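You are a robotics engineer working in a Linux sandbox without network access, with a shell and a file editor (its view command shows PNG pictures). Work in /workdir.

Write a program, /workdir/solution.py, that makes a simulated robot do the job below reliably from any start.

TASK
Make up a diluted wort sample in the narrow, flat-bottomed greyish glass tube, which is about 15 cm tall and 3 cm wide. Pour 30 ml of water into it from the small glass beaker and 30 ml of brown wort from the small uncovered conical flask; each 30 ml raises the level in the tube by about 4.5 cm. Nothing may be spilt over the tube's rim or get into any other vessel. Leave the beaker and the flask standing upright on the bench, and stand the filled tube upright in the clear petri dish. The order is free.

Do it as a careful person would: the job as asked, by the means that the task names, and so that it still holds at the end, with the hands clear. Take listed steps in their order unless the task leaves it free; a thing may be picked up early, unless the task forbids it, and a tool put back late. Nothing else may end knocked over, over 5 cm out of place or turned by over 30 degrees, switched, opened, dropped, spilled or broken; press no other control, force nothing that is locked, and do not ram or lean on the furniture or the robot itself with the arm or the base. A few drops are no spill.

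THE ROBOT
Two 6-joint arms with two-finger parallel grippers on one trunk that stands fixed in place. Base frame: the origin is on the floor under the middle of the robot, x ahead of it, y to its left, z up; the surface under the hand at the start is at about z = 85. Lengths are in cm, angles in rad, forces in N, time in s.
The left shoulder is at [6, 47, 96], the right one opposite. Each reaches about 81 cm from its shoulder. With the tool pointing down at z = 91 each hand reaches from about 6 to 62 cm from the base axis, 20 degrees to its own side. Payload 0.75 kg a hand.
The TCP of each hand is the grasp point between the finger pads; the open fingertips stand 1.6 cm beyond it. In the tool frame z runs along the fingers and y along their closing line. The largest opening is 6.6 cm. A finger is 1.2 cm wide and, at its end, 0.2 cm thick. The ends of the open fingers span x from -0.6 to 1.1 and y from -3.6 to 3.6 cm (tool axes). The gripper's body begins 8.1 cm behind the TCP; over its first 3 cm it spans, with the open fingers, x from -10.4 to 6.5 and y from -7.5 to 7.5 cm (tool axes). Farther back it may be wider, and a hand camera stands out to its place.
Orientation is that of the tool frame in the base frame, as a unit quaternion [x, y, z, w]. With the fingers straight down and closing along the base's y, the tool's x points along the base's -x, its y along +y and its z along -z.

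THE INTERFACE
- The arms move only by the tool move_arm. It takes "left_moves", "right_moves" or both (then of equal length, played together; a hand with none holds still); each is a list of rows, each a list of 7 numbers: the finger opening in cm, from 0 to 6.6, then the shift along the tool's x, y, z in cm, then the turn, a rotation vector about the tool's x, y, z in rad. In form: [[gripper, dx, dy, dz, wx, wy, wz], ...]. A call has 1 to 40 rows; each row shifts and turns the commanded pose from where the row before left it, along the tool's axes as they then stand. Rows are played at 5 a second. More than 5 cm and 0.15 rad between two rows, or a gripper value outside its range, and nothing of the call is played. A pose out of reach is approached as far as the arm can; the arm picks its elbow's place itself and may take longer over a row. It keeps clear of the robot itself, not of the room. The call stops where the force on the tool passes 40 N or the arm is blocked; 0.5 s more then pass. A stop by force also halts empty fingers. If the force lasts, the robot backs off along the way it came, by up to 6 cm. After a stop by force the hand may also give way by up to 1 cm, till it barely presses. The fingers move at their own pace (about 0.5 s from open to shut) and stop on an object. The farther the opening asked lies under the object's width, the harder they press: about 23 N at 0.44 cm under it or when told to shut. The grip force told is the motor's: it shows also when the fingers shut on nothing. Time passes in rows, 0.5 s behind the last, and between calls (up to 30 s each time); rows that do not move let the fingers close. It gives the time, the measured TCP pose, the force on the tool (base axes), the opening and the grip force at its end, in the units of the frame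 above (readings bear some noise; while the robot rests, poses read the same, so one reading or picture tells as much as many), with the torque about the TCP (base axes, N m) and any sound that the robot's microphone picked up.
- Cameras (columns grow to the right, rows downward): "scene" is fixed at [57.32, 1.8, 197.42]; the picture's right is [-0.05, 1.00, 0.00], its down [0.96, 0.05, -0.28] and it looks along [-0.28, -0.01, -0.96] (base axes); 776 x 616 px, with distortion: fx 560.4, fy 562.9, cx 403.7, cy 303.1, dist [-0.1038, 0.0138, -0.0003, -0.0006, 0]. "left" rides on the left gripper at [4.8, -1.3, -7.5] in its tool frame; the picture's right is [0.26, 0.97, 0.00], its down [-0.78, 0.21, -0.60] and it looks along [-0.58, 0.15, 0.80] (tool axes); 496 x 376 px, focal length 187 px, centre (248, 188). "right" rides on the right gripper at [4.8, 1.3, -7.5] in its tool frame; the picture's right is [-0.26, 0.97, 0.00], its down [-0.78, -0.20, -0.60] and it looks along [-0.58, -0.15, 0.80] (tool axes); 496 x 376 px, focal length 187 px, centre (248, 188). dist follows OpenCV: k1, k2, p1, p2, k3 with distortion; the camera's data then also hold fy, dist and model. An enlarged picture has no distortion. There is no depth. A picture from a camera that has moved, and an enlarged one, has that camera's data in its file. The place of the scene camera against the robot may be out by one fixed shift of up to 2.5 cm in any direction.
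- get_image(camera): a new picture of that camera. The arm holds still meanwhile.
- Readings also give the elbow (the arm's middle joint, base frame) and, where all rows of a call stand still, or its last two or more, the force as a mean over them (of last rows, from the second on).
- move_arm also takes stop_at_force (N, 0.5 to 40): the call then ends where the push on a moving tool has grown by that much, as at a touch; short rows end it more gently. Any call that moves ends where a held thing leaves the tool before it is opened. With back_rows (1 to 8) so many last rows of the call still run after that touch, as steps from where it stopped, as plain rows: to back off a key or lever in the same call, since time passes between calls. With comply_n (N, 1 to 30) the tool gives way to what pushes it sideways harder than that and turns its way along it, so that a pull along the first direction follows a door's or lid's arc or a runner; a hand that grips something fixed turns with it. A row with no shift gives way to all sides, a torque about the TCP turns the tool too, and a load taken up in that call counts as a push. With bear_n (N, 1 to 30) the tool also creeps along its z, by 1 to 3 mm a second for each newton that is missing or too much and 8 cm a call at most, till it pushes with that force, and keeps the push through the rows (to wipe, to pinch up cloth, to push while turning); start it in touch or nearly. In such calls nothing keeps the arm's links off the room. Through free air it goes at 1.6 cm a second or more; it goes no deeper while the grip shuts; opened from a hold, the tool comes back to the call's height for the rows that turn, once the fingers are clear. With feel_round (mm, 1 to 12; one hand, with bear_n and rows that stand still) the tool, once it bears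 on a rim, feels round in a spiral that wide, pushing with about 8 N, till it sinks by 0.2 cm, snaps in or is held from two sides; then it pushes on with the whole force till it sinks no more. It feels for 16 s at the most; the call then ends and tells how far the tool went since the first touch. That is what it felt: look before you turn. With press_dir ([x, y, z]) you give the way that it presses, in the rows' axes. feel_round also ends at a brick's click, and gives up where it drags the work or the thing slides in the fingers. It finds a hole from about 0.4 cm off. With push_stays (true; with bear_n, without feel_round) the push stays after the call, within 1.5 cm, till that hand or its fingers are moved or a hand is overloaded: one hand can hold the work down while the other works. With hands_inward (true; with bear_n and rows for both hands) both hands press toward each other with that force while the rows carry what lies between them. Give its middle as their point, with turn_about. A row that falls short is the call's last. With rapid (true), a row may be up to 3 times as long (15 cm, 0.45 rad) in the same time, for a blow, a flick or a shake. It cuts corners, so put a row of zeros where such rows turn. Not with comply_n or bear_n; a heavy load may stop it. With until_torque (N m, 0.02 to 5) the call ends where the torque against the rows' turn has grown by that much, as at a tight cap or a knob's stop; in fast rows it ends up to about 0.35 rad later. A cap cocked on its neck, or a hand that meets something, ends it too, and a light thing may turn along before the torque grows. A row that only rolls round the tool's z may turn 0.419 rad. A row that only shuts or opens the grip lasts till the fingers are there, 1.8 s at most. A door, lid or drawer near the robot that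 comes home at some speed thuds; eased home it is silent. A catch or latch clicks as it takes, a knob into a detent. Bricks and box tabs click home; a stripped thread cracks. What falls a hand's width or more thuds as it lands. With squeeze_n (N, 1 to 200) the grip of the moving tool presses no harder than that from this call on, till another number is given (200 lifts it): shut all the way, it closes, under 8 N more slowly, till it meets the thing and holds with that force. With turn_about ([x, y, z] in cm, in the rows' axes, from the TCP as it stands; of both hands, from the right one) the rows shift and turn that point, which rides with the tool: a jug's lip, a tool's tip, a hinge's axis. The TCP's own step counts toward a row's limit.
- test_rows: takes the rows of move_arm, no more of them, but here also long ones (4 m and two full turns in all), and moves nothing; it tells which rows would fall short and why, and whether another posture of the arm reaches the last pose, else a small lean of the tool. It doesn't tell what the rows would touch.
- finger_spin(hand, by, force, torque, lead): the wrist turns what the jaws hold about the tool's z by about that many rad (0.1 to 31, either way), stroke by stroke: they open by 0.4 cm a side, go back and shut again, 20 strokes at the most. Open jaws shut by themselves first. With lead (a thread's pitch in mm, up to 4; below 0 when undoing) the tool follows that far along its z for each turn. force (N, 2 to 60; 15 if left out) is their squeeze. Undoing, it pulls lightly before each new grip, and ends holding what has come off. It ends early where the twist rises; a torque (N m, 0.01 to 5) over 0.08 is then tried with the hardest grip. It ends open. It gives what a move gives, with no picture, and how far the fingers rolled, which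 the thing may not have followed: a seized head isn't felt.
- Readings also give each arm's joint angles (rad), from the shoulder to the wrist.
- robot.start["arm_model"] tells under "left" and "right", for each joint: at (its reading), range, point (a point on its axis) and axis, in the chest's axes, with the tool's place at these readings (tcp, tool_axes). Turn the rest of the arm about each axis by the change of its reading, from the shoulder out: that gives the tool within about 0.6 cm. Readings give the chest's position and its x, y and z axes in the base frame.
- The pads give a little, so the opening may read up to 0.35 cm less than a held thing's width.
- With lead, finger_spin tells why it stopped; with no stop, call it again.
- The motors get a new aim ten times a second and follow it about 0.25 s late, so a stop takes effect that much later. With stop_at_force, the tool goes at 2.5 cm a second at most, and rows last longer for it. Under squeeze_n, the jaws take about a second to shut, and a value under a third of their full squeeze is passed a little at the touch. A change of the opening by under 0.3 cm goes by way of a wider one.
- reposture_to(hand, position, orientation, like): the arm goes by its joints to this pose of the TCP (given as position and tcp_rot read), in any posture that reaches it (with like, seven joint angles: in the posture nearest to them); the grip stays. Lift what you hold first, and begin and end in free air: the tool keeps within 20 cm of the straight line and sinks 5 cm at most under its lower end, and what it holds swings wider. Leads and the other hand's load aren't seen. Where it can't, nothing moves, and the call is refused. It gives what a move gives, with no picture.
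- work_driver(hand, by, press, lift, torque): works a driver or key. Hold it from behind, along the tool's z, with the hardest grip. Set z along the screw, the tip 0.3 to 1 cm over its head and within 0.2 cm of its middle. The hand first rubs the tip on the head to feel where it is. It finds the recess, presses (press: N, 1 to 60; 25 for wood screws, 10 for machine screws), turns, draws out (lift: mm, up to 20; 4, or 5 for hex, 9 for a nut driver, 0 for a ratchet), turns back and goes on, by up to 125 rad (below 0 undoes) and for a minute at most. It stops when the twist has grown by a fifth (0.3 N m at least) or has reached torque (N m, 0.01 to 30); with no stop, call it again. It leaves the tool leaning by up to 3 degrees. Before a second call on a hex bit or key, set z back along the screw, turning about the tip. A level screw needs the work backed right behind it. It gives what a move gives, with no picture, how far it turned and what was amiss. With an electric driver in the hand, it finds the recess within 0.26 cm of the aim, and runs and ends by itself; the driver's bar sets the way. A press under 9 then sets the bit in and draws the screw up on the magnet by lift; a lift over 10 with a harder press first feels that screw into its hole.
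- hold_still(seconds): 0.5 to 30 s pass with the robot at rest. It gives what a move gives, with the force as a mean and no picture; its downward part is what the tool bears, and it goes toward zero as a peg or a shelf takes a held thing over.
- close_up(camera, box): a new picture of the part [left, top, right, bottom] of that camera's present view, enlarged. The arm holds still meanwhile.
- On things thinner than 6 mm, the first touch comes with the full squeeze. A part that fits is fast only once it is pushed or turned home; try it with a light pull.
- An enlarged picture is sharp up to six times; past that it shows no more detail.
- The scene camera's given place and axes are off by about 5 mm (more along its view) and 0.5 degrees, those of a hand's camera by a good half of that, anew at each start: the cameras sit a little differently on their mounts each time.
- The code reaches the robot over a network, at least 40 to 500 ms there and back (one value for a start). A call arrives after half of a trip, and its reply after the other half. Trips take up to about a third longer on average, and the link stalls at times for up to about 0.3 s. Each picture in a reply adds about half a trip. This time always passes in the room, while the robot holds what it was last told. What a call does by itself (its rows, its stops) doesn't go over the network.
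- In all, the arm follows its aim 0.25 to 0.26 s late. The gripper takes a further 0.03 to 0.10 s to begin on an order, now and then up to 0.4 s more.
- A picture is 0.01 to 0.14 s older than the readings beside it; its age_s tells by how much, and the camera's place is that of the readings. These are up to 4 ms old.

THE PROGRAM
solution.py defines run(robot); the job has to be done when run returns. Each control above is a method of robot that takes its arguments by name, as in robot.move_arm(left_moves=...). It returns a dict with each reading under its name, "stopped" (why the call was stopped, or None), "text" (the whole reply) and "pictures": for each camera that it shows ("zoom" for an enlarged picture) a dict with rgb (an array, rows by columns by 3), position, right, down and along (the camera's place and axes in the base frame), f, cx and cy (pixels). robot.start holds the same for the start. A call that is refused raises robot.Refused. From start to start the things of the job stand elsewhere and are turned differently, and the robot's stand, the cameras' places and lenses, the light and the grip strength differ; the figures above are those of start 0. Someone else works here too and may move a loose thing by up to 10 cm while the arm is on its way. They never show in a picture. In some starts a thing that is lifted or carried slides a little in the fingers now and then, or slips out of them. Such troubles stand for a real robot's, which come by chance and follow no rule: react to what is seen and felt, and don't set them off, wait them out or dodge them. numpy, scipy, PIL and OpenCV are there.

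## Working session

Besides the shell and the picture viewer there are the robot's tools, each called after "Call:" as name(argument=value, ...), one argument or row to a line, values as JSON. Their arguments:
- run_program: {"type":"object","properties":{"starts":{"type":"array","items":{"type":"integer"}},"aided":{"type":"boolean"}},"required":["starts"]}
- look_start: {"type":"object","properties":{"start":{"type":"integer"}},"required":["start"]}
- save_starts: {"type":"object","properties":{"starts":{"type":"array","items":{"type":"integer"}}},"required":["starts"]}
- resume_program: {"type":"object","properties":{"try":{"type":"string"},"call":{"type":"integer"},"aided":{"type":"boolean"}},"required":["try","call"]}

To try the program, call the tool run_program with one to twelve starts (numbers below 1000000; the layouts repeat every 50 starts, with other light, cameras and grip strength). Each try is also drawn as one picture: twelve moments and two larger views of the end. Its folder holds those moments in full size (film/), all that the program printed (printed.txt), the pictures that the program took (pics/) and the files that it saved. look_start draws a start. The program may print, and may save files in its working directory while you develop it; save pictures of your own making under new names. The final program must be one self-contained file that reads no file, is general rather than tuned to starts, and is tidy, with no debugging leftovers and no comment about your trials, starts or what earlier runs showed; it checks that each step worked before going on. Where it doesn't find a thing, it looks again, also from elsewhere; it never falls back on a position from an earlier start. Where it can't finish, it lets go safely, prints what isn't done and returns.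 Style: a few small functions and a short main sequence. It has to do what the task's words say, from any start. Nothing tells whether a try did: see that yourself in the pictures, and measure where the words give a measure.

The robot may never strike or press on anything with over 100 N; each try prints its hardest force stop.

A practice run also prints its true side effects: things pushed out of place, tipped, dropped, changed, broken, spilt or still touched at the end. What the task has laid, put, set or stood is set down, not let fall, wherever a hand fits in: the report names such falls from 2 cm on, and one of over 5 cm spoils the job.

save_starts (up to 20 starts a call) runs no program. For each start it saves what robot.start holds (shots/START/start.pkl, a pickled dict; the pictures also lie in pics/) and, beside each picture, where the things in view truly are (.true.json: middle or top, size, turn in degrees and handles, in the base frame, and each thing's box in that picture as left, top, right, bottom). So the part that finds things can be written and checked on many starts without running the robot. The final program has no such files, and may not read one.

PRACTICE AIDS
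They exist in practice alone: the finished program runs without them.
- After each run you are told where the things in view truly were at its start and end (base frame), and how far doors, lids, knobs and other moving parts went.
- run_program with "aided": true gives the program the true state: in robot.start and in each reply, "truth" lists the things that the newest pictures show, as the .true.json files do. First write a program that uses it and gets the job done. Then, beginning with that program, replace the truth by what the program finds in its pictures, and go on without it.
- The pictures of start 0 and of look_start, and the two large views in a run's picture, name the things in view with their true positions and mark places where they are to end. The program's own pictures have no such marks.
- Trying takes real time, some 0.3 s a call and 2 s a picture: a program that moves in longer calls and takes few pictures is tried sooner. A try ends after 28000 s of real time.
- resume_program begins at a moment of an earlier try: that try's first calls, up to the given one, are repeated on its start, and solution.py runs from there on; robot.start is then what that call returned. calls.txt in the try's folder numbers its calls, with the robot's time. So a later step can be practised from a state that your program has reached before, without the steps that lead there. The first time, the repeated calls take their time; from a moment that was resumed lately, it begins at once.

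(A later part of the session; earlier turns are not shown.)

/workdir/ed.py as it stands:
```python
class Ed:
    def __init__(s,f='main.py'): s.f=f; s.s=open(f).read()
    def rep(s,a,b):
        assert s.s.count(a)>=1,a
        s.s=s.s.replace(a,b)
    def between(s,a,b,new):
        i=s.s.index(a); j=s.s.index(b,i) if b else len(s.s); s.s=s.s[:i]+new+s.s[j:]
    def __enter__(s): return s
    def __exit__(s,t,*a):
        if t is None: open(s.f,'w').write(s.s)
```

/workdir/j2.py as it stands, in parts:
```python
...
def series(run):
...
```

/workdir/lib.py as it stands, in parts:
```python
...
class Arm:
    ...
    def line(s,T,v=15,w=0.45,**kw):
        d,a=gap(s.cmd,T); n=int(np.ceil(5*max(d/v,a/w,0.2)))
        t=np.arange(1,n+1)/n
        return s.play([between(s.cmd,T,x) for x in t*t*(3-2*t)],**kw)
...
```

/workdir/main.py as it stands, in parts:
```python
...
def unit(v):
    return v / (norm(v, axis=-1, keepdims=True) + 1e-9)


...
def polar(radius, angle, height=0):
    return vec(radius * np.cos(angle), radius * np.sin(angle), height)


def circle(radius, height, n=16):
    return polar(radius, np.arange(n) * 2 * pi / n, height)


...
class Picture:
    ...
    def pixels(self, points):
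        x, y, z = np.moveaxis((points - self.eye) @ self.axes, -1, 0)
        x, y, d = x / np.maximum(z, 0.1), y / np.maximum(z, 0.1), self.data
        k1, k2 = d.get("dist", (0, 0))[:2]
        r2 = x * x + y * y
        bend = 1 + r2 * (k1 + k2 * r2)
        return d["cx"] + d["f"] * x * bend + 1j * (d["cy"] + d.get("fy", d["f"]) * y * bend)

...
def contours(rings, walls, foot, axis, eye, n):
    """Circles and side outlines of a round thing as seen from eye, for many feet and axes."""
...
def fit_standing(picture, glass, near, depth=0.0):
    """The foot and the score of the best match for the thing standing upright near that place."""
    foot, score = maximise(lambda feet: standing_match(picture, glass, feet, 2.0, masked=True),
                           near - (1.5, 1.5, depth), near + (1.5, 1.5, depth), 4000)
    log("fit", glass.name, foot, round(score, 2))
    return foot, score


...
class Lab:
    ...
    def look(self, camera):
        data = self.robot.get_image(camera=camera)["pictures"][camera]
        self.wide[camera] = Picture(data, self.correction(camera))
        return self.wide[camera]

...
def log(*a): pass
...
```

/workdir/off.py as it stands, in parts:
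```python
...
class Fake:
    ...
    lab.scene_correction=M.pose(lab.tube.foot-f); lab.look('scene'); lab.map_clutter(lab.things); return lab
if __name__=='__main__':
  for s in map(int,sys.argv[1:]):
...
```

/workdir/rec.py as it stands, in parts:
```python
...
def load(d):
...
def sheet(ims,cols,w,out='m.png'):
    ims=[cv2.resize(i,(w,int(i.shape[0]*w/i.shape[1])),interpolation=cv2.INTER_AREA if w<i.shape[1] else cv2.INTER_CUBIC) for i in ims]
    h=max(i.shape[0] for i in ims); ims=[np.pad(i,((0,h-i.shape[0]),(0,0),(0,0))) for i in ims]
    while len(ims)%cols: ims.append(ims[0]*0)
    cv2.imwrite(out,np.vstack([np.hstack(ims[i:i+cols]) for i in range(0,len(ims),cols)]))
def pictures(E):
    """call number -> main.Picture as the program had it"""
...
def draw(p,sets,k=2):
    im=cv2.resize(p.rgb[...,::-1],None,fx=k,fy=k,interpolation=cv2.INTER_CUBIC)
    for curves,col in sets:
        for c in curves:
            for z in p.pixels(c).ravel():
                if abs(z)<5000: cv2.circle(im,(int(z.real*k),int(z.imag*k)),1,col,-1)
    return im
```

View /workdir/m.png

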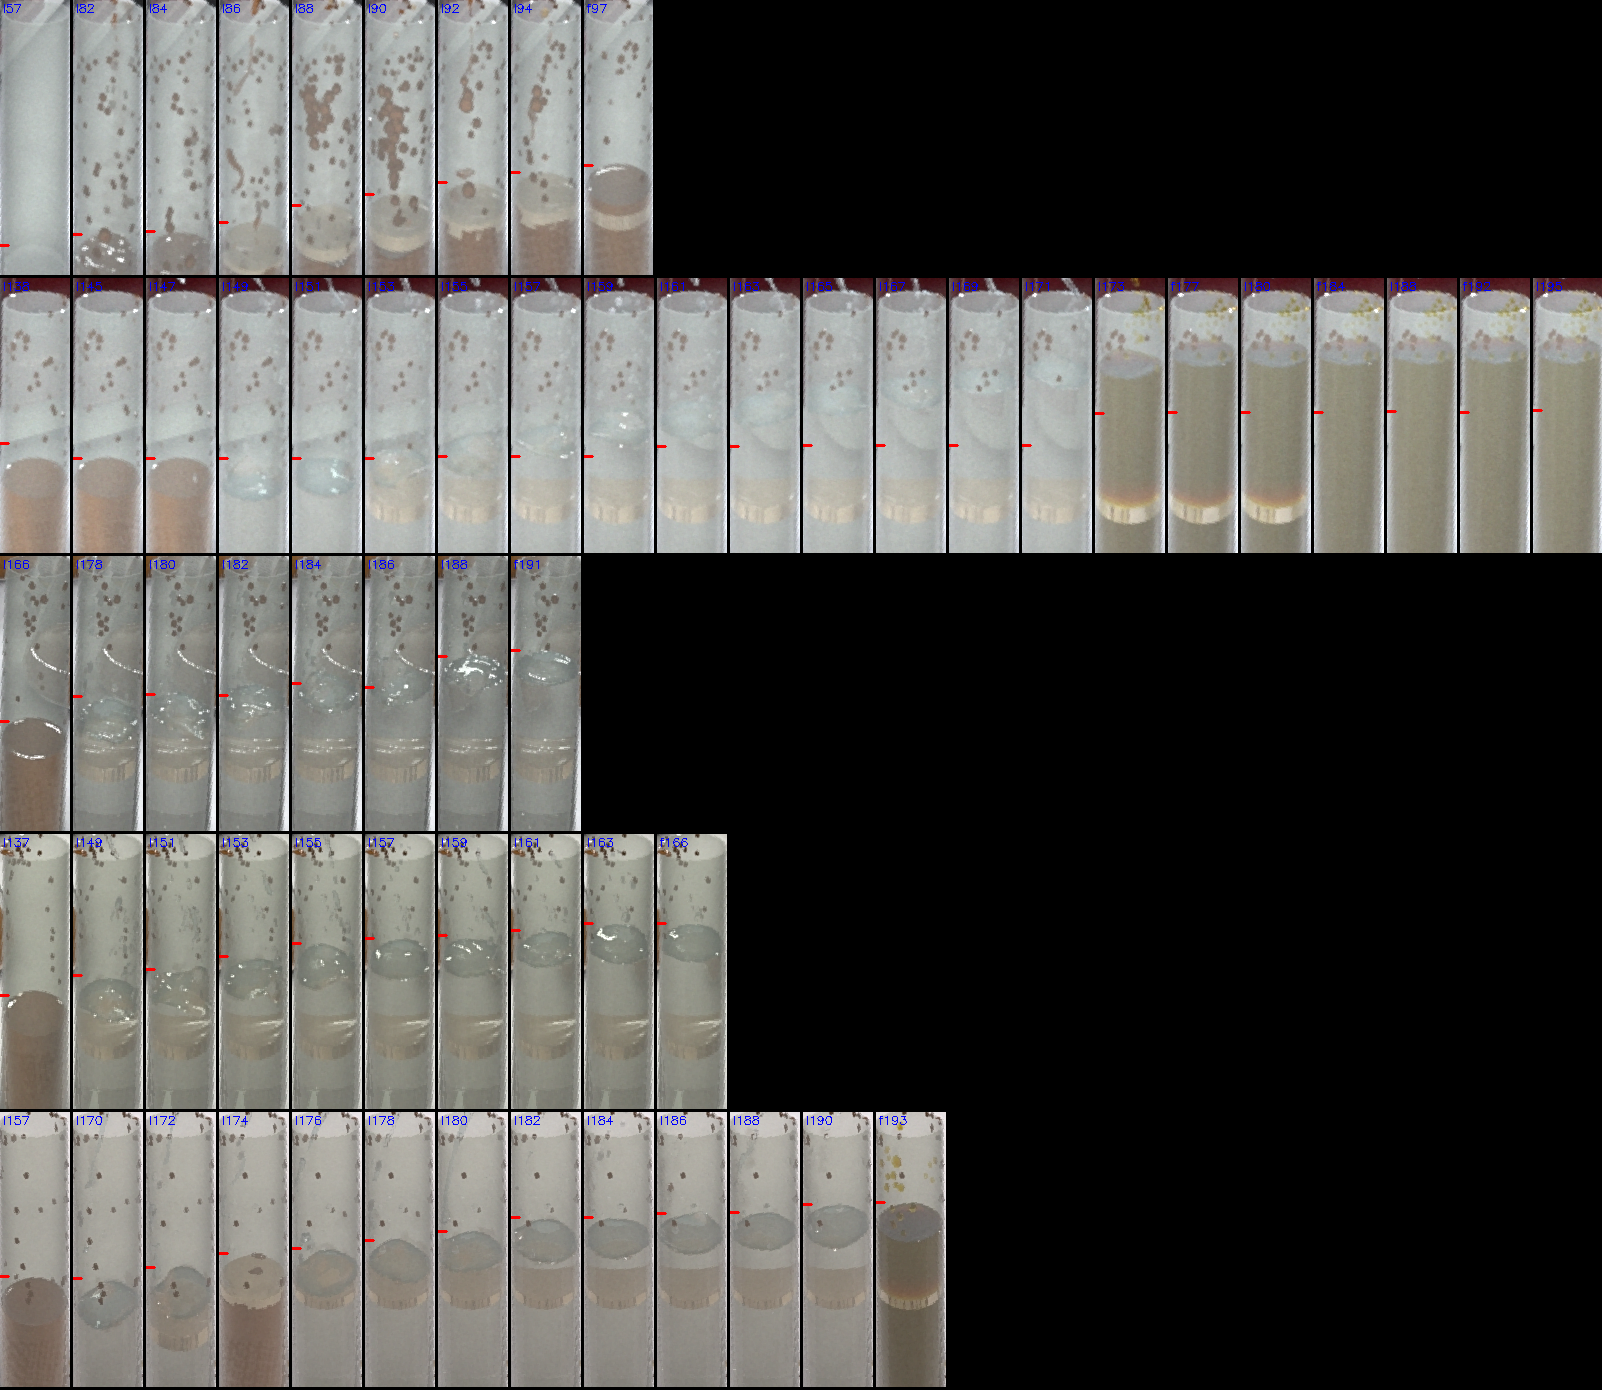

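```bash
cd /workdir && grep -A1 -h "watch" runs/018_*/log.txt | grep -v '^--' | sed 's/  */ /g' | cut -c1-110 | awk 'NR<=4 || NR>10'; cat > g10.py <<'E'
"""drift of the gauge camera: the tube refitted in the first, second and last picture of each pour"""
import sys,g1,rec,glob,main as M,numpy as np,off,cam
tube=M.Lab(off.Fake(cam.load(0)[0])).tube; ims=[]
for run in sorted(glob.glob('runs/'+sys.argv[1])):
    for S in g1.series(run[5:]):
        k=next(i for i,s in enumerate(S) if 'final' in s[3]['mark']); o=[]
        for n,p,f,e in (S[0],S[k]):
            x,s=M.fit_standing(p,tube,f,1.5); r=M.unit((f-p.eye)*(1,1,0)); slope=(p.eye[2]-f[2]-np.array([0,5,9]))/np.linalg.norm((f-p.eye)[:2])
            o.append(f'{x-f} {s:.2f} zero {(x-f)[2]+(x-f)@r*slope}')
        print(run[5:],e['glass'][0],*o)
        n,p,f,e=S[0]; ims.append(rec.draw(p,[(M.contours(tube.rings,tube.profile,f,M.UP,p.eye,60),(0,0,255))],1)[::-1,::-1])
rec.sheet(ims[:2],2,700)
E
python3 g10.py '018*' | sed 's/  */ /g'
```

```text
#36 t=80 watch [-0.24 28. 26.65 0.85] -0.57 [0.99 1.5 0.98 4.36 1.94]
#38 t=84 MARK hover flask w=6.60 tilt 0.4 true 0 true-believed [-0.43 0.59 -5.04] lag [-0.06 -0.02 0.04]
#117 t=205 watch [ 1.65 27.63 26. 0.82] -0.53 [0.97 1.21 3.37 4.22 5.27]
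#118 t=206 MARK hover beaker w=6.60 tilt 0.6 true 0 true-believed [-0.31 0.38 -5.04] lag [-0.14 0.07 0.06]
#32 t=82 watch [ 1.38 24.41 27.83 0.93] -0.29 [1. 2.7 1.53 1.86 3.48]
#36 t=86 MARK hover flask w=6.58 tilt 0.1 true 0 true-believed [ 0.53 -0.12 -4.91] lag [-0.04 -0.01 -0.09]
#137 t=240 watch [-1.42 25.09 26.67 0.92] -0.34 [1. 0.98 3.24 4.13 9.24]
#139 t=243 MARK hover beaker w=6.60 tilt 0.2 true 0 true-believed [ 0.17 -0.25 -4.87] lag [ 0.02 0.1 -0.08]
#59 t=118 watch [-0.22 25.01 29.96 1.03] -0.5 [1.04 1.02 0.98 4.66 1.03]
#61 t=121 MARK hover flask w=6.54 tilt 0.2 true 0 true-believed [-0.19 -0.3 -4.95] lag [-0.03 -0.04 -0.05]
#146 t=232 watch [ 0.56 28. 26.46 0.97] -0.41 [0.98 0.99 2.46 3.97 5.33]
#147 t=234 MARK hover beaker w=6.57 tilt 0.5 true 0 true-believed [-0.51 -0.48 -4.9 ] lag [ 0.14 -0.05 -0.02]
#33 t=72 watch [-1.88 21.94 28.54 0.81] -0.64 [1.17 1.73 0.92 3.38 0.83]
#35 t=75 MARK hover flask w=6.58 tilt 0.2 true 0 true-believed [ 0. 0.06 -4.87] lag [-0.01 0.07 -0.13]
#112 t=189 watch [ 1.15 27.13 29.62 1.04] -0.27 [2.71 0.97 1.18 4.81 5.13]
#115 t=192 MARK hover beaker w=6.59 tilt 0.2 true 0 true-believed [-0.1 0.14 -4.87] lag [ 0.01 0.06 -0.07]
#35 t=71 watch [-0.07 24.76 33.88 0.8 ] -0.68 [1.01 1.52 0.95 5.06 0.85]
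#37 t=74 MARK hover flask w=6.59 tilt 0.3 true 0 true-believed [-0.91 0.18 -4.81] lag [-0.03 -0.01 -0.19]
#125 t=189 watch [ 1.57 25.76 27.93 0.88] -0.42 [0.98 1.23 3.6 4.67 6.71]
#126 t=190 MARK hover beaker w=6.60 tilt 0.7 true 0 true-believed [-0.92 0.05 -4.82] lag [ 0.11 -0.08 -0.12]
#34 t=70 watch [ 0.86 20.85 28.77 1. ] -0.1 [1.01 1.74 1.52 3.29 4.06]
#36 t=72 MARK hover flask w=6.57 tilt 0.2 true 0 true-believed [-0.21 -0.14 -5.08] lag [0.01 0.07 0.08]
#135 t=182 watch [-1.45 25.53 26.79 0.92] -0.36 [1. 1. 3.19 4.21 9.8 ]
#137 t=185 MARK hover beaker w=6.60 tilt 0.2 true 0 true-believed [-0.56 0.05 -5.05] lag [ 0.08 -0.08 0.09]
018_start10 f [-0.05 -0.11 0.01] 0.53 zero [-0.1 -0.08 -0.07] [-0.06 -0.12 1.33] 0.62 zero [1.2 1.23 1.25]
018_start10 b [-0.02 -0.05 0.12] 0.49 zero [0.08 0.09 0.09] [-0.2 -0.19 -0.69] 0.60 zero [-0.93 -0.88 -0.85]
018_start13 f [-0.01 0.04 0.06] 0.54 zero [0.01 0.02 0.02] [-0.05 0.27 0.22] 0.53 zero [-0.1 -0.04 0.01]
018_start13 b [-0.02 0.04 0.05] 0.53 zero [0.01 0.02 0.02] [0.01 0.03 0.08] 0.53 zero [0.08 0.08 0.08]
018_start14 f [0.02 0.06 0.02] 0.48 zero [0.09 0.07 0.07] [-0.28 -0.28 0.27] 0.51 zero [-0.18 -0.11 -0.05]
018_start14 b [ 0.08 0.95 -1.5 ] 0.36 zero [-0.58 -0.75 -0.89] [ 0.07 0.73 -0.2 ] 0.34 zero [0.51 0.38 0.27]
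018_start17 f [ 0.01 -0.04 0.06] 0.59 zero [0. 0.01 0.02] [-0.03 -0.43 0.25] 0.56 zero [-0.28 -0.19 -0.12]
018_start17 b [ 0.43 0.63 -0.38] 0.58 zero [0.44 0.29 0.18] [ 0.51 0.69 -0.36] 0.54 zero [0.56 0.4 0.28]
018_start2 f [-0.01 -0.07 0.13] 0.61 zero [0.04 0.05 0.06] [-0.15 -0.39 0.37] 0.61 zero [-0.22 -0.13 -0.06]
018_start2 b [ 0.08 0.14 -0.04] 0.53 zero [0.13 0.1 0.07] [-0.05 -0.05 0.14] 0.53 zero [0.06 0.07 0.09]
018_start28 f [-0.01 0.04 -0.02] 0.67 zero [0.03 0.02 0.01] [ 0.12 -0.39 0.27] 0.60 zero [-0.27 -0.18 -0.11]
018_start28 b [ 0.21 -0.1 -0.08] 0.57 zero [0.17 0.13 0.09] [ 0.17 -0.12 -0.09] 0.67 zero [0.12 0.08 0.05]
```

View /workdir/m.png

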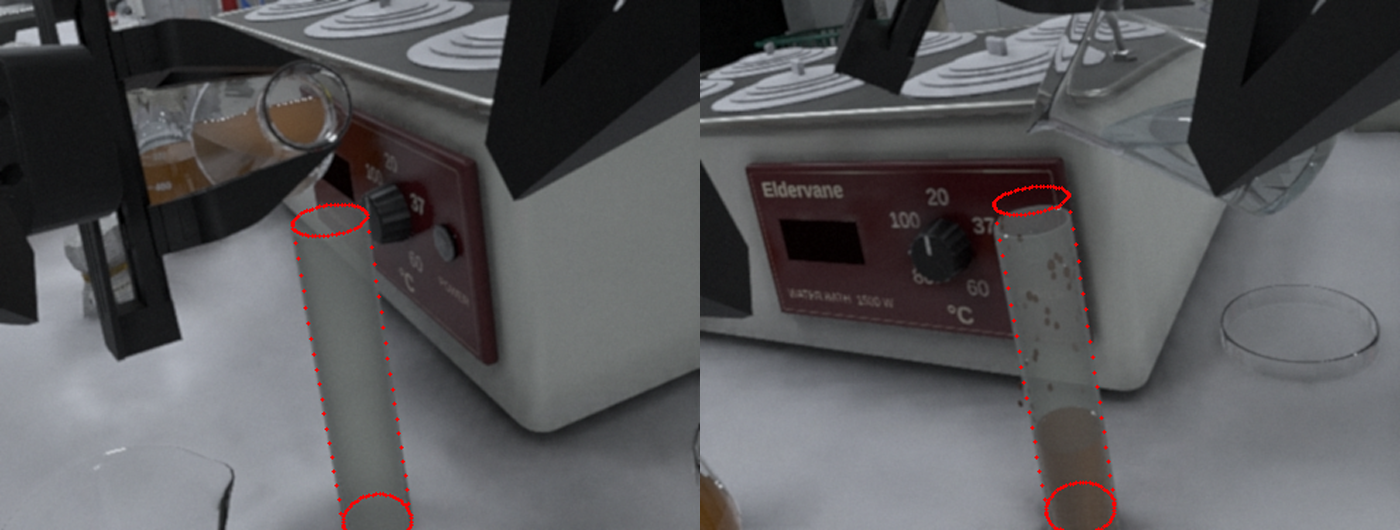

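```bash
cd /workdir && cat > g11.py <<'E'
"""initial tube fits of the gauge"""
import sys,rec,glob,main as M,numpy as np,off,cam,cv2
tube=M.Lab(off.Fake(cam.load(0)[0])).tube
def cases(pat):
  for run in sorted(glob.glob('runs/'+pat)):
    E=rec.load(run); P=rec.pictures(E); done=set(); C={e['n']:e for e in E if e.get('pics')}
    for e in E:
        if e['call']=='mark' and 'level' in e['mark'] and e['glass'] not in done and 'seen' in e:
            done.add(e['glass']); n=max(k for k,c in C.items() if k<e['n'] and c['call']=='get_image')+1
            yield run[5:]+e['glass'][0],P[n](),e['tube'],e['seen'],P[n-1]
def crop(p,im,f):
    z=p.pixels(f+np.r_[M.circle(2.5,-1),M.circle(2.5,16)]); x=int(z.real.mean()); im=np.pad(im,((0,0),(100,100),(0,0)))[:400,x:x+200]
    return im[::-1,::-1].copy()
if __name__=='__main__':
    ims=[]
    for name,p,foot,seen,_ in cases(sys.argv[1]):
        print(name,seen-foot,{k:v for k,v in p.truth['tube'].items() if k not in('name','centre','size','yaw','tilt')})
        im=crop(p,rec.draw(p,[(M.contours(tube.rings,tube.profile,seen,M.UP,p.eye,24),(0,0,255))],1),seen); cv2.putText(im,name[2:4]+name[9:],(2,14),0,.5,(0,255,255),1); ims.append(im)
    rec.sheet(ims,9,200)
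E
python3 g11.py '01[78]*' | sed 's/  */ /g' | paste - - | cut -c1-200
```

```text
017_start1f [-0.18 -0.56 0.04] {'foot_top_z': [85.0, 100.0]}	017_start1b [-0.18 -0.85 0.16] {'foot_top_z': [85.0, 100.0]}
017_start10f [ 0.24 0.65 -0.69] {'foot_top_z': [85.0, 100.0]}	017_start10b [-0.13 0.4 -0.35] {'foot_top_z': [85.0, 100.0]}
017_start13f [-0.68 0.64 -0.56] {'foot_top_z': [85.0, 100.0]}	017_start13b [-0.34 0.18 -0.21] {'foot_top_z': [85.0, 100.0]}
017_start14f [ 1.5 0.68 -0.17] {'foot_top_z': [85.0, 100.0]}	017_start14b [1.34 0.35 1.15] {'foot_top_z': [85.0, 100.0]}
017_start2f [-0.73 0. -0.1 ] {'foot_top_z': [85.0, 100.0]}	017_start2b [-0.39 0.1 -0.3 ] {'foot_top_z': [85.0, 100.0]}
017_start30f [0.36 0.91 0.29] {'foot_top_z': [85.0, 100.0]}	017_start30b [0.39 0.65 0.32] {'foot_top_z': [85.0, 100.0]}
017_start32f [-0.46 0.85 -0.24] {'foot_top_z': [85.0, 100.0]}	017_start32b [ 0.21 -0.4 -0.04] {'foot_top_z': [85.0, 100.0]}
017_start5f [-0.14 0.55 -0.24] {'foot_top_z': [85.0, 100.0]}	017_start5b [-0.03 -0.15 0.1 ] {'foot_top_z': [85.0, 100.0]}
018_start10f [-0.33 0.49 -0.26] {'foot_top_z': [85.0, 100.0]}	018_start10b [0.33 0.63 0.3 ] {'foot_top_z': [85.0, 100.0]}
018_start13f [-0.22 0.18 -0.23] {'foot_top_z': [85.0, 100.0]}	018_start13b [-0.14 0.03 -0.34] {'foot_top_z': [85.0, 100.0]}
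018_start14f [ 1.39 0.6 -0.26] {'foot_top_z': [85.0, 100.0]}	018_start14b [ 0.92 -0.16 -0.29] {'foot_top_z': [85.0, 100.0]}
018_start17f [ 0.34 0.99 -0.01] {'foot_top_z': [85.0, 100.0]}	018_start17b [ 0.14 -0.08 0.45] {'foot_top_z': [85.0, 100.0]}
018_start2f [-0.56 -0.28 -0.44] {'foot_top_z': [85.0, 100.0]}	018_start2b [-0.77 -0.14 -0.14] {'foot_top_z': [85.0, 100.0]}
018_start28f [-0.14 0.44 0.03] {'foot_top_z': [85.0, 100.0]}	018_start28b [-0.57 -0.12 -0.26] {'foot_top_z': [85.0, 100.0]}
```

View /workdir/m.png

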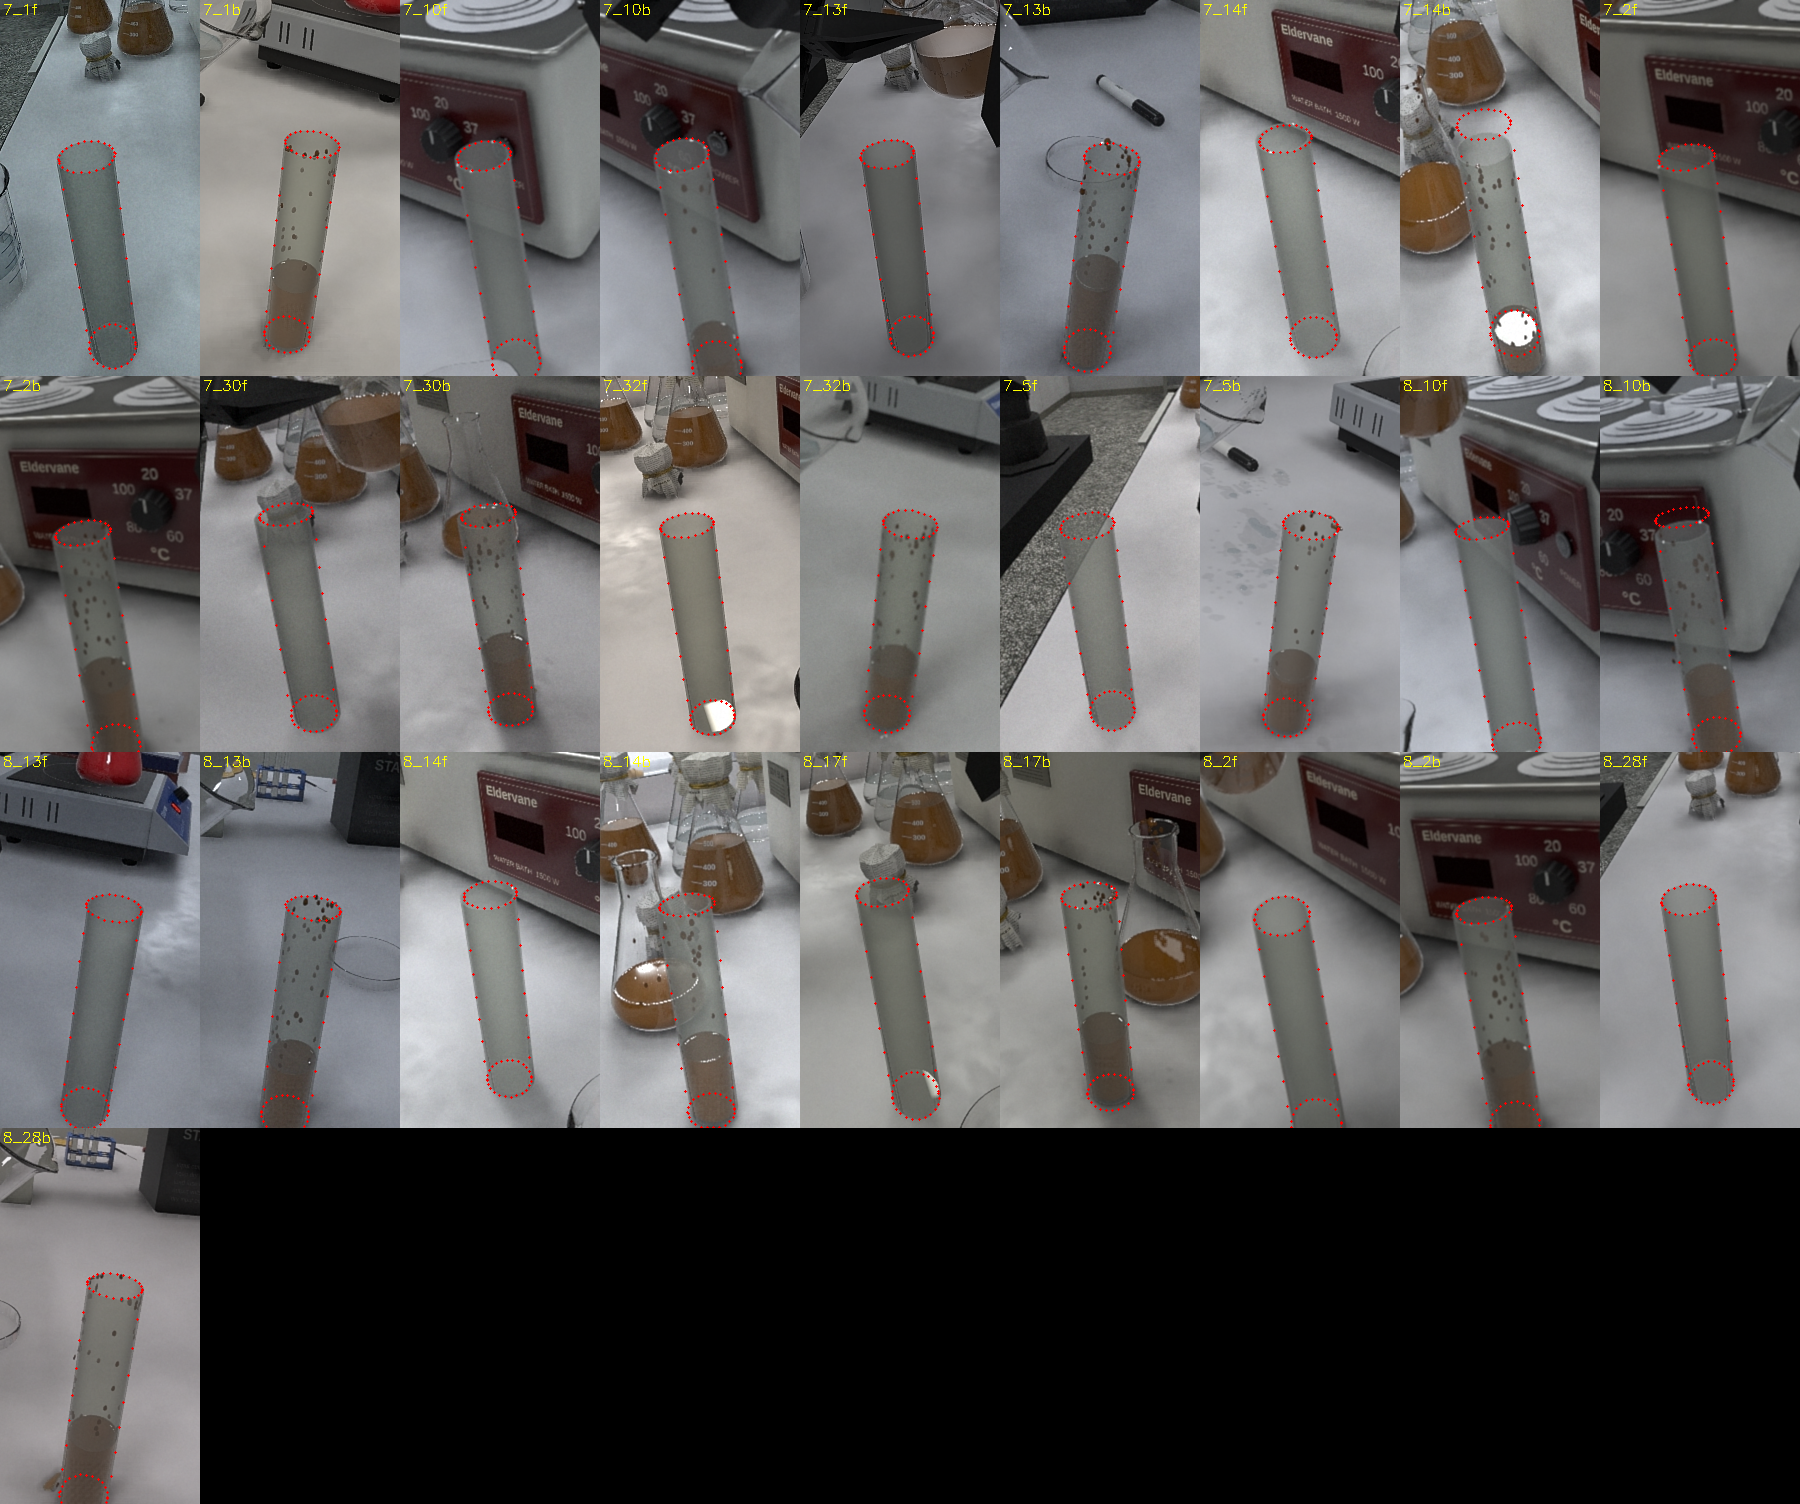

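```bash
cd /workdir && cat > g5.py <<'E'
"""cache the far-wall arrays of all pours"""
import sys,g1,glob,pickle,os,numpy as np,cv2
from main import *
D=pickle.load(open('walls2.pkl','rb')) if os.path.exists('walls2.pkl') else {}
for run in sorted(sum((glob.glob('runs/'+a) for a in sys.argv[1:]),[])):
    for S in g1.series(run[5:]):
        W=[]
        for n,p,foot,e in S[:45]:
            if W and n>W[-1]['n']+25: break
            away=np.arctan2(*(foot-p.eye)[1::-1])+np.linspace(-.9,.9,41)
            W.append(dict(n=n,eye=p.eye-foot,wall=np.log(p.read(cv2.GaussianBlur(p.rgb.astype(np.float32),(0,0),1.5),foot+polar(1.45,away,np.arange(-1,14,.05)[:,None]))+10),mark=e['mark'],tilt=e['truth'][e['glass']]['tilt'] if e['truth'] else None))
        D[run[5:]+e['glass'][0]]=W
pickle.dump(D,open('walls2.pkl','wb')); print(len(D))
E
python3 g5.py '01[2-8]*'
cat > g12.py <<'E'
import pickle,numpy as np,cv2,sys
D=pickle.load(open('walls2.pkl','rb'))
H=np.arange(-1,14,.05); A=np.linspace(-.9,.9,41); L=np.arange(.3,12.5,.05)
def read(wall,dry,last,eye):
    change=wall-dry; change-=np.median(change[H>min(last,11)+2],(0,1))
    f=np.tanh(np.stack([change.mean(2)/.15,(change[...,0]-change[...,2])/.08],-1)).reshape(-1,2)
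    far=np.repeat(H,41); near=(H[:,None]+2.9*np.cos(A)*(eye[2]-H[:,None])/(np.hypot(*eye[:2])+1.2)).ravel()
    col,wet=near<L[:,None],far<L[:,None]
    s=sum(((m@f)**2).sum(1)/(m.sum(1)+50) for m in (col,wet&~col))/41*.05
    return (L[s.argmax()] if s.max()>.2 else last),s.max()
if __name__=='__main__':
  for k,W in D.items():
    if k[-1]=='f': level=.3
    else: level=float(W[0]['mark'].split()[-1]) if k>'017' else level
    l0=level; o=[]; ref=W[0]['wall'].copy(); top=min(level,10)+1.3
    if k[-1]=='b': ref[H<top]=np.median(ref[abs(H-top-.5)<.5],0)
    for w in W:
        level,s=read(w['wall'],ref,level,w['eye'])
        if o or abs(level-l0)>.2: o.append(f'{level:.1f}'+('F'+w['mark'].split()[-1][:3] if 'final' in w['mark'] else ''))
    if k.startswith(tuple(sys.argv[2:])) and k[-1] in sys.argv[1]: print(k.replace('start',''),'%.1f:'%l0,*o)
E
python3 g12.py f 017 018
```

```text
44
017_1f 0.3: 1.2 6.4 5.0 2.0 2.3 2.7 7.5 7.0 4.1F4.0 4.1 4.1 4.1 3.8 6.8 7.2 10.7 5.3F5.2
017_10f 0.3: 11.1 12.4 12.4 12.4 11.3 11.3 11.3 11.2 11.5 11.3 11.5 11.3 11.1 11.1F13.
017_13f 0.3: 3.0 10.8 12.4 10.6 10.7 5.8 11.1 6.1 6.2 3.7 4.0 3.8 6.7 4.0 4.7 5.5 6.7F6.7
017_14f 0.3: 12.0 12.4 12.4 12.4 12.4 12.4 12.4 12.4 12.4 12.2 12.1 12.0 12.0 12.0F13.
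017_2f 0.3: 10.8 3.6 4.5 2.3 2.5 4.8 5.2 5.6 6.1 6.3 6.7F4.3 6.7 4.3 4.4 4.4 4.4 4.3 6.2 6.7 4.6 5.7F5.6
017_30f 0.3: 2.8 7.8 10.9 11.6 5.9 4.8 2.5 2.7 5.7 5.9 4.7F4.3 4.7 4.7 4.7 4.4 6.6 5.5F5.2
017_32f 0.3: 10.3 9.4 12.2 11.3 10.4 11.4 2.9 2.9 3.0 3.6 3.9 4.0F4.4
017_5f 0.3: 7.3 1.0 1.4 2.0 2.4 5.3 5.0 2.6 5.3 4.0 6.6 4.2 4.5F4.6
018_10f 0.3: 3.3 5.9 3.3 4.1 11.5 11.7 6.0 4.7 5.2F5.0
018_13f 0.3: 0.8 1.4 4.6 5.0 3.0 3.2 3.5 3.6 4.0 4.9F4.9
018_14f 0.3: 5.0 3.4 3.6 9.1 10.5 9.1 11.5 6.8 4.6 5.1F5.0
018_17f 0.3: 0.7 3.8 1.3 2.1 3.0 3.5 3.7 4.1 4.7 5.3F5.3
018_2f 0.3: 3.9 9.3 10.6 10.1 10.1 11.7 7.4 7.5 7.8 8.2 8.2F5.0
018_28f 0.3: 12.4 12.3 12.4 12.4 12.4 12.4 11.2 12.4 11.7 10.8 7.1 5.2F5.1
```

```bash
cd /workdir && python3 - <<'E'
from ed import Ed
with Ed('g12.py') as e:
    e.between("def read(","if __name__",'''def read(wall,dry,last,eye):
    change=wall-dry; change-=np.median(change[H>min(last,11)+2],(0,1))
    light,warm=change.mean(2),change[...,0]-change[...,2]
    f=np.tanh(np.stack([abs(light)/.15,warm/.1,abs(warm)/.1],-1))
    k=np.repeat([1,-1],10)[:,None]/10
    step=cv2.filter2D(f,-1,k)
    t=2.9*np.cos(A)/(np.hypot(*eye[:2])+1.2)
    rows=((H[:,None]-t*eye[2])/(1-t)-H[0])/.05
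    near=step[np.clip(rows,0,None).astype(int),np.arange(41)]*(rows>10)[...,None]
    far=np.median(step,1); near=np.median(near,1)
    s=np.maximum(far[:,0],0)+np.maximum(far[:,2],0)+.7*np.maximum(near[:,1],0)
    s*=(H>.3)*(H<12.5)
    return (H[s.argmax()] if s.max()>.25 else last),s.max()
''')
E
python3 g12.py f 017 018;python3 g12.py b 017 018
```

```text
017_1f 0.3: 1.1 3.4 1.9 1.9 2.2 2.7 3.2 3.9 4.1F4.0 4.1 4.0 4.0 3.8 4.0 4.1 7.3 5.3F5.2
017_10f 0.3: 11.1 12.2 12.2 12.1 12.0 11.1 11.2 11.3 11.2 11.2 11.3 11.2 11.0 4.4F13.
017_13f 0.3: 0.8 1.1 3.2 4.7 2.5 2.7 3.0 3.5 3.7 4.0 3.8 3.9 4.0 11.2 5.5 6.7F6.7
017_14f 0.3: 11.9 12.4 12.4 12.3 12.2 12.2 12.1 12.1 12.1 12.1 12.0 11.9 2.0 2.1F13.
017_2f 0.3: 9.6 9.6 1.1 1.7 2.3 2.4 2.5 2.6 3.2 3.7 4.0 4.3F4.3 4.3 4.3 4.3 4.3 4.4 4.2 4.1 4.2 4.6 5.7F5.6
017_30f 0.3: 1.4 2.6 3.6 2.7 2.5 0.4 3.7 4.2 4.7F4.3 4.7 4.7 4.7 4.3 4.6 5.4F5.2
017_32f 0.3: 0.5 0.3 0.5 0.4 0.4 0.4 0.4 0.3 1.4 0.3 3.0 0.3 0.3 0.3 3.4 4.2 4.0F4.4
017_5f 0.3: 0.8 1.3 2.0 2.5 2.5 2.5 2.6 2.9 3.0 3.8 4.1 4.5F4.6
018_10f 0.3: 0.9 1.0 1.2 1.7 2.7 3.3 4.0 4.7 5.2F5.0
018_13f 0.3: 1.5 2.1 2.4 3.2 0.3 3.9 0.7 4.5 5.0F4.9
018_14f 0.3: 0.8 1.5 2.1 3.1 3.5 4.1 4.6 5.1F5.0
018_17f 0.3: 0.9 1.0 1.3 1.9 2.5 3.0 3.6 4.1 4.8 5.3F5.3
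018_2f 0.3: 3.6 0.3 0.3 1.1 1.4 2.0 3.0 3.0 3.9 4.1 4.5 4.8 5.1F5.0
018_28f 0.3: 0.5 0.5 1.3 1.9 2.5 3.2 3.7 3.7 3.9 4.1 4.5 5.2F5.1
017_1b 5.2: 4.9 5.4 5.9 3.2 3.2 3.2 3.2 3.2 3.2 3.2 8.3 8.3 8.6 9.0 9.1F9.1 9.1 9.1 9.1 9.1 9.2 9.5 9.9F9.9
017_10b 13.3: 1.7 1.8 1.8 1.8 1.8 1.8 1.8 1.8 2.7 3.1 3.7 4.1 4.7 5.1 5.1 6.1 6.4 6.9 7.0 8.0 8.4 8.5F13. 8.5 8.6 8.5 8.5F13. 8.5 8.6 8.5 8.5F13. 8.6 8.6 8.5 8.5F13.
017_13b 6.7: 6.1 6.6 7.1 7.4 7.7 12.1 12.5 12.5 12.5 12.5 9.3F12.
017_14b 13.3: 0.7 0.6 0.6 0.6 0.6 0.7 0.6 0.5 1.3 1.3 2.0 2.7 3.2 3.7 3.9 4.5 4.8 5.3 5.9 6.1 6.7 6.9F13. 7.0 7.0 6.9 7.0F13. 7.0 7.0 7.0 7.1F13. 7.1 7.1 7.0 7.1F13.
017_2b 5.7: 4.9 5.4 6.0 7.0 7.0 7.0 7.2 7.6 8.1 8.1 5.2 5.2 5.2 5.2 9.5F9.5 9.5 5.2 5.2 9.6 9.6 9.6 9.9 10.2F10.
017_30b 5.2: 5.6 5.5 5.5 5.5 4.9 5.4 5.8 6.2 6.2 6.3 3.7 3.7 7.8 3.7 3.7 8.6 8.6F8.2 8.6 8.6 8.6 8.6 8.8 9.1 9.7 9.9F9.7
017_32b 4.4: 4.9 4.8 4.9 4.8 4.9 4.8 5.0 5.1 5.7 6.2 6.2 6.4 6.7 7.1 7.3 7.5 8.0 8.3 8.2F8.1 8.2 8.2 8.2 8.2 8.2 8.4 8.9 9.1F9.0
017_5b 4.6: 4.2 4.4 4.8 5.2 5.5 6.0 5.9 6.0 6.2 6.8 7.2 7.5 7.8 7.9 8.0 8.2 8.5F8.4 8.5 8.5 8.5 8.6 8.8 9.2 9.3F9.3
018_10b 5.0: 4.2 4.2 4.2 4.2 4.2 4.0 4.3 5.5 4.2 3.1 3.0 5.1 8.0 5.1 5.1 5.1 5.1 10.4 11.3F6.9 11.3 11.4F6.9 11.5 11.5F6.9 11.5 11.5F6.9
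018_13b 4.9: 4.6 5.1 5.6 6.2 3.7 3.7 3.7 8.5 8.9 9.0 9.1 9.4 9.4F9.5
018_14b 5.0: 4.7 5.0 5.5 6.3 6.6 7.3 6.1 4.1 9.1 9.3F9.3
018_17b 5.3: 5.6 5.7 5.7 5.7 5.3 6.0 6.4 4.3 4.3 4.3 8.7 8.8 9.2 9.6 9.6F9.6
018_2b 5.0: 4.6 4.8 5.4 6.0 6.8 3.8 3.8 3.8 8.6 8.8 3.8 3.8 3.8F9.5
018_28b 5.2: 4.6 5.0 5.8 6.5 6.5 7.3 7.9 8.7 8.7 5.7 5.7 9.5 9.6F9.5
```

```bash
cd /workdir && cat > g13.py <<'E'
import pickle,numpy as np,cv2,sys
from g12 import D,H,A
def near(a,eye):
    t=2.9*np.cos(A)/(np.hypot(*eye[:2])+1.2); rows=((H[:,None]-t*eye[2])/(1-t)-H[0])/.05
    return a[np.clip(rows,0,None).astype(int),np.arange(41)]
def mix(w):
    y=near(w['wall'][...,1]-w['wall'][...,2],w['eye']); y=np.median(y,1)
    y-=np.percentile(y[H>9],25); full=np.median(y[(H>1.5)&(H<3.5)])
    i=np.cumsum((np.clip(y/full,0,1)-.6)*(H>1.5)).argmax()
    return H[i],full,y
ims=[]
for k,W in D.items():
    if k[-1]!='b': continue
    F=[w for w in W if 'final' in w['mark']][:1]
    for w in W[:1]+F:
        h,full,y=mix(w); im=np.exp(near(w['wall'],w['eye'])); im=np.clip(im*200/np.percentile(im,97),0,255).astype(np.uint8)[::-1,:,::-1]
        im=np.pad(im,((14,3),(0,41),(0,0)),constant_values=255).copy()
        for i,v in enumerate(y): cv2.circle(im,(int(50+v*80),313-i),0,(255,0,0))
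        r=313-int((h+1)/.05); cv2.line(im,(0,r),(6,r),(0,0,255),2); cv2.putText(im,f'{k[2]}_{k[9:-1]} {h:.1f}',(0,11),0,.4,(0,0,0),1); ims.append(im)
import rec; rec.sheet(ims,22,82)
E
python3 g13.py
```

```text
(no output)
```

View /workdir/m.png

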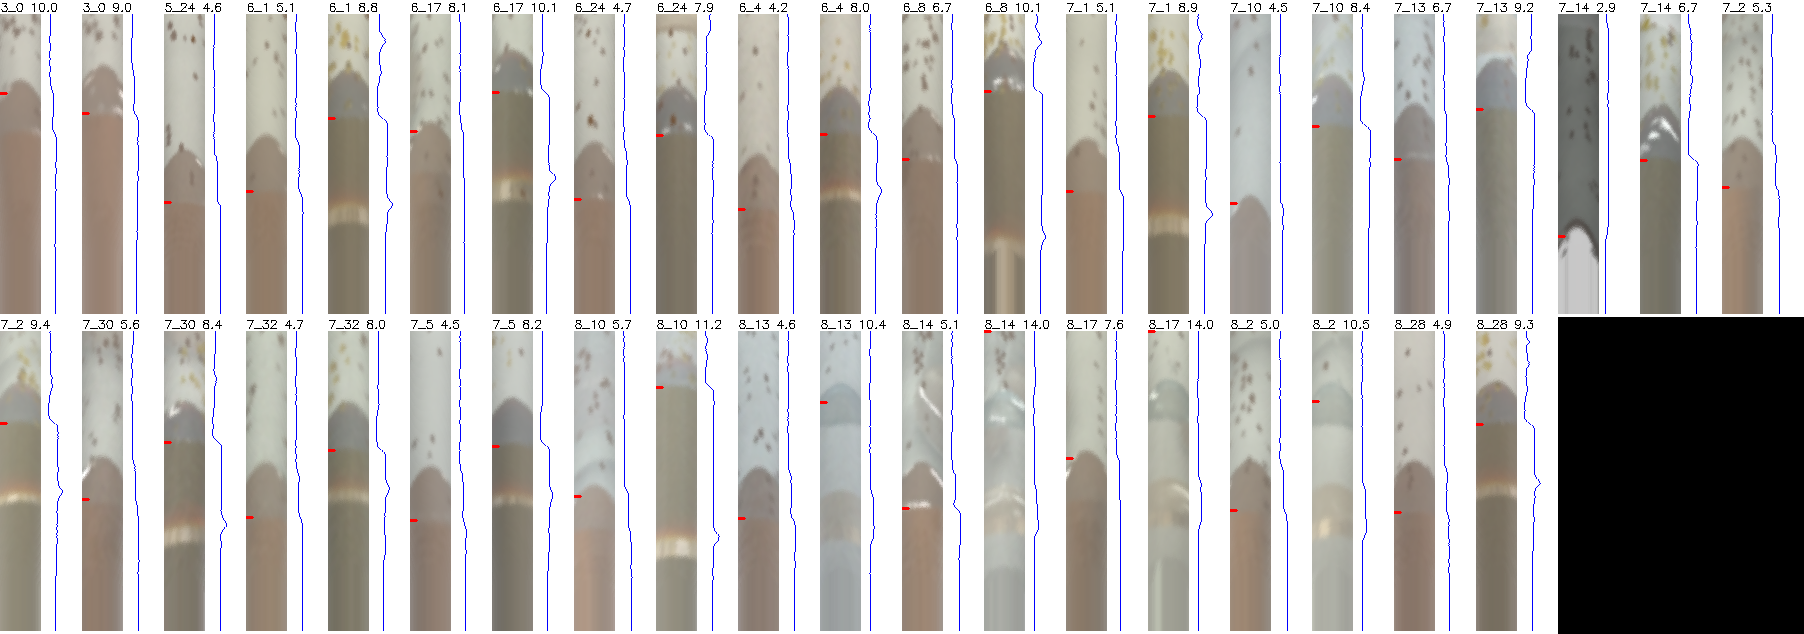

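```bash
cd /workdir && cat g9.py; grep -E "measured|heldfit" runs/018_start28/log.txt | head -2 | cut -c1-200;  grep "level" runs/018_start28/log.txt | sed -n '18,30p' | sed 's/  */ /g' | cut -c1-140; grep survey runs/018_start28/log.txt | sed -n 2p | cut -c1-200; python3 g9.py flask 018_start28:17,18,19,20,21,22,23,24,25,26,27,28
```

```text
"""mouth close-ups: g9.py glass run:i,j,k ..."""
import sys,g1,rec,numpy as np,cv2
from main import *
ims=[]
for a in sys.argv[2:]:
    run,idx=a.split(':')
    for S in g1.series(run):
        if S[0][3]['glass']!=sys.argv[1]: continue
        for i in map(int,idx.split(',')):
            n,p,f,e=S[i]; away=np.arctan2(*(f-p.eye)[1::-1]); c=f+15.3*UP; d=unit(c-p.eye); r=polar(1,away-pi/2); u=np.cross(r,d)
            s=np.linspace(-3,3,240); z=p.pixels(c+s[None,:,None]*r-s[:,None,None]*u)
            im=cv2.remap(p.rgb[...,::-1].copy(),z.real.astype('f')-.5,z.imag.astype('f')-.5,cv2.INTER_CUBIC).astype(float); im=np.clip(im*210/np.percentile(im,95),0,255).astype(np.uint8)
            cv2.putText(im,run[9:]+'#'+str(n),(2,14),0,.5,(0,0,255),1); ims.append(im)
rec.sheet(ims,len(idx.split(',')),240)
#56 t=99 heldfit [-0.21  0.02 -0.02] [0.26 1.16] 0.31 0.31
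#57 t=102 MARK measured flask w=3.30 tilt 71.0 true 70 true-believed [-0.54 -0.34 -0.11] lag [ 0.17  0.12 -0.04]
#94 t=122 MARK level 0.30 flask w=3.30 tilt 84.8 true 83 true-believed [-0.49 -0.3 -0.2 ] lag [-0.04 -0.15 0.18]
#96 t=123 MARK level 1.15 flask w=3.30 tilt 85.6 true 84 true-believed [-0.48 -0.3 -0.16] lag [-0.03 -0.15 0.16]
#98 t=124 MARK level 1.85 flask w=3.30 tilt 85.9 true 84 true-believed [-0.48 -0.28 -0.19] lag [-0.03 -0.16 0.25]
#100 t=125 MARK level 2.35 flask w=3.30 tilt 86.6 true 85 true-believed [-0.49 -0.24 -0.23] lag [-0.01 -0.2 0.11]
#102 t=126 MARK level 3.15 flask w=3.30 tilt 86.6 true 85 true-believed [-0.49 -0.23 -0.14] lag [-0.01 -0.21 0.12]
#104 t=127 MARK level 3.60 flask w=3.30 tilt 86.6 true 85 true-believed [-0.49 -0.22 -0.14] lag [-0.01 -0.21 0.12]
#106 t=128 MARK level 3.65 flask w=3.30 tilt 86.6 true 85 true-believed [-0.48 -0.31 -0.13] lag [-0.02 -0.22 0.1 ]
#108 t=129 MARK level 3.80 flask w=3.30 tilt 86.7 true 85 true-believed [-0.51 -0.22 -0.21] lag [ 0.02 -0.2 0.16]
#110 t=130 MARK level 3.95 flask w=3.30 tilt 87.6 true 86 true-believed [-0.5 -0.32 -0.19] lag [ 0.02 -0.2 0.14]
#112 t=131 MARK level 4.50 flask w=3.30 tilt 87.6 true 86 true-believed [-0.49 -0.31 -0.19] lag [ 0.01 -0.21 0.14]
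#115 t=134 MARK final level 5.15 flask w=3.30 tilt 71.6 true 70 true-believed [-0.52 -0.35 -0.09] lag [ 0.06 -0.3 -1.01]
#157 t=212 MARK level 5.15 beaker w=0.40 tilt 56.0 true 56 true-believed [-0.29 -0.09 -0.04] lag [-0.01 -0.02 0.29]
#160 t=214 MARK level 5.10 beaker w=0.40 tilt 63.7 true 64 true-believed [-0.36 -0.03 -0.06] lag [0.02 0.04 0.09]
#33 t=54 survey [('flask', array([0.18, 0.07])), ('beaker', array([0.48, 0.05])), ('dish', array([0.26, 0.32])), ('tube', array([0.47, 0.14]))]Traceback (most recent call last):
  File "/workdir/g9.py", line 10, in <module>
    n,p,f,e=S[i]; away=np.arctan2(*(f-p.eye)[1::-1]); c=f+15.3*UP; d=unit(c-p.eye); r=polar(1,away-pi/2); u=np.cross(r,d)
            ~^^^
IndexError: list index out of range
```

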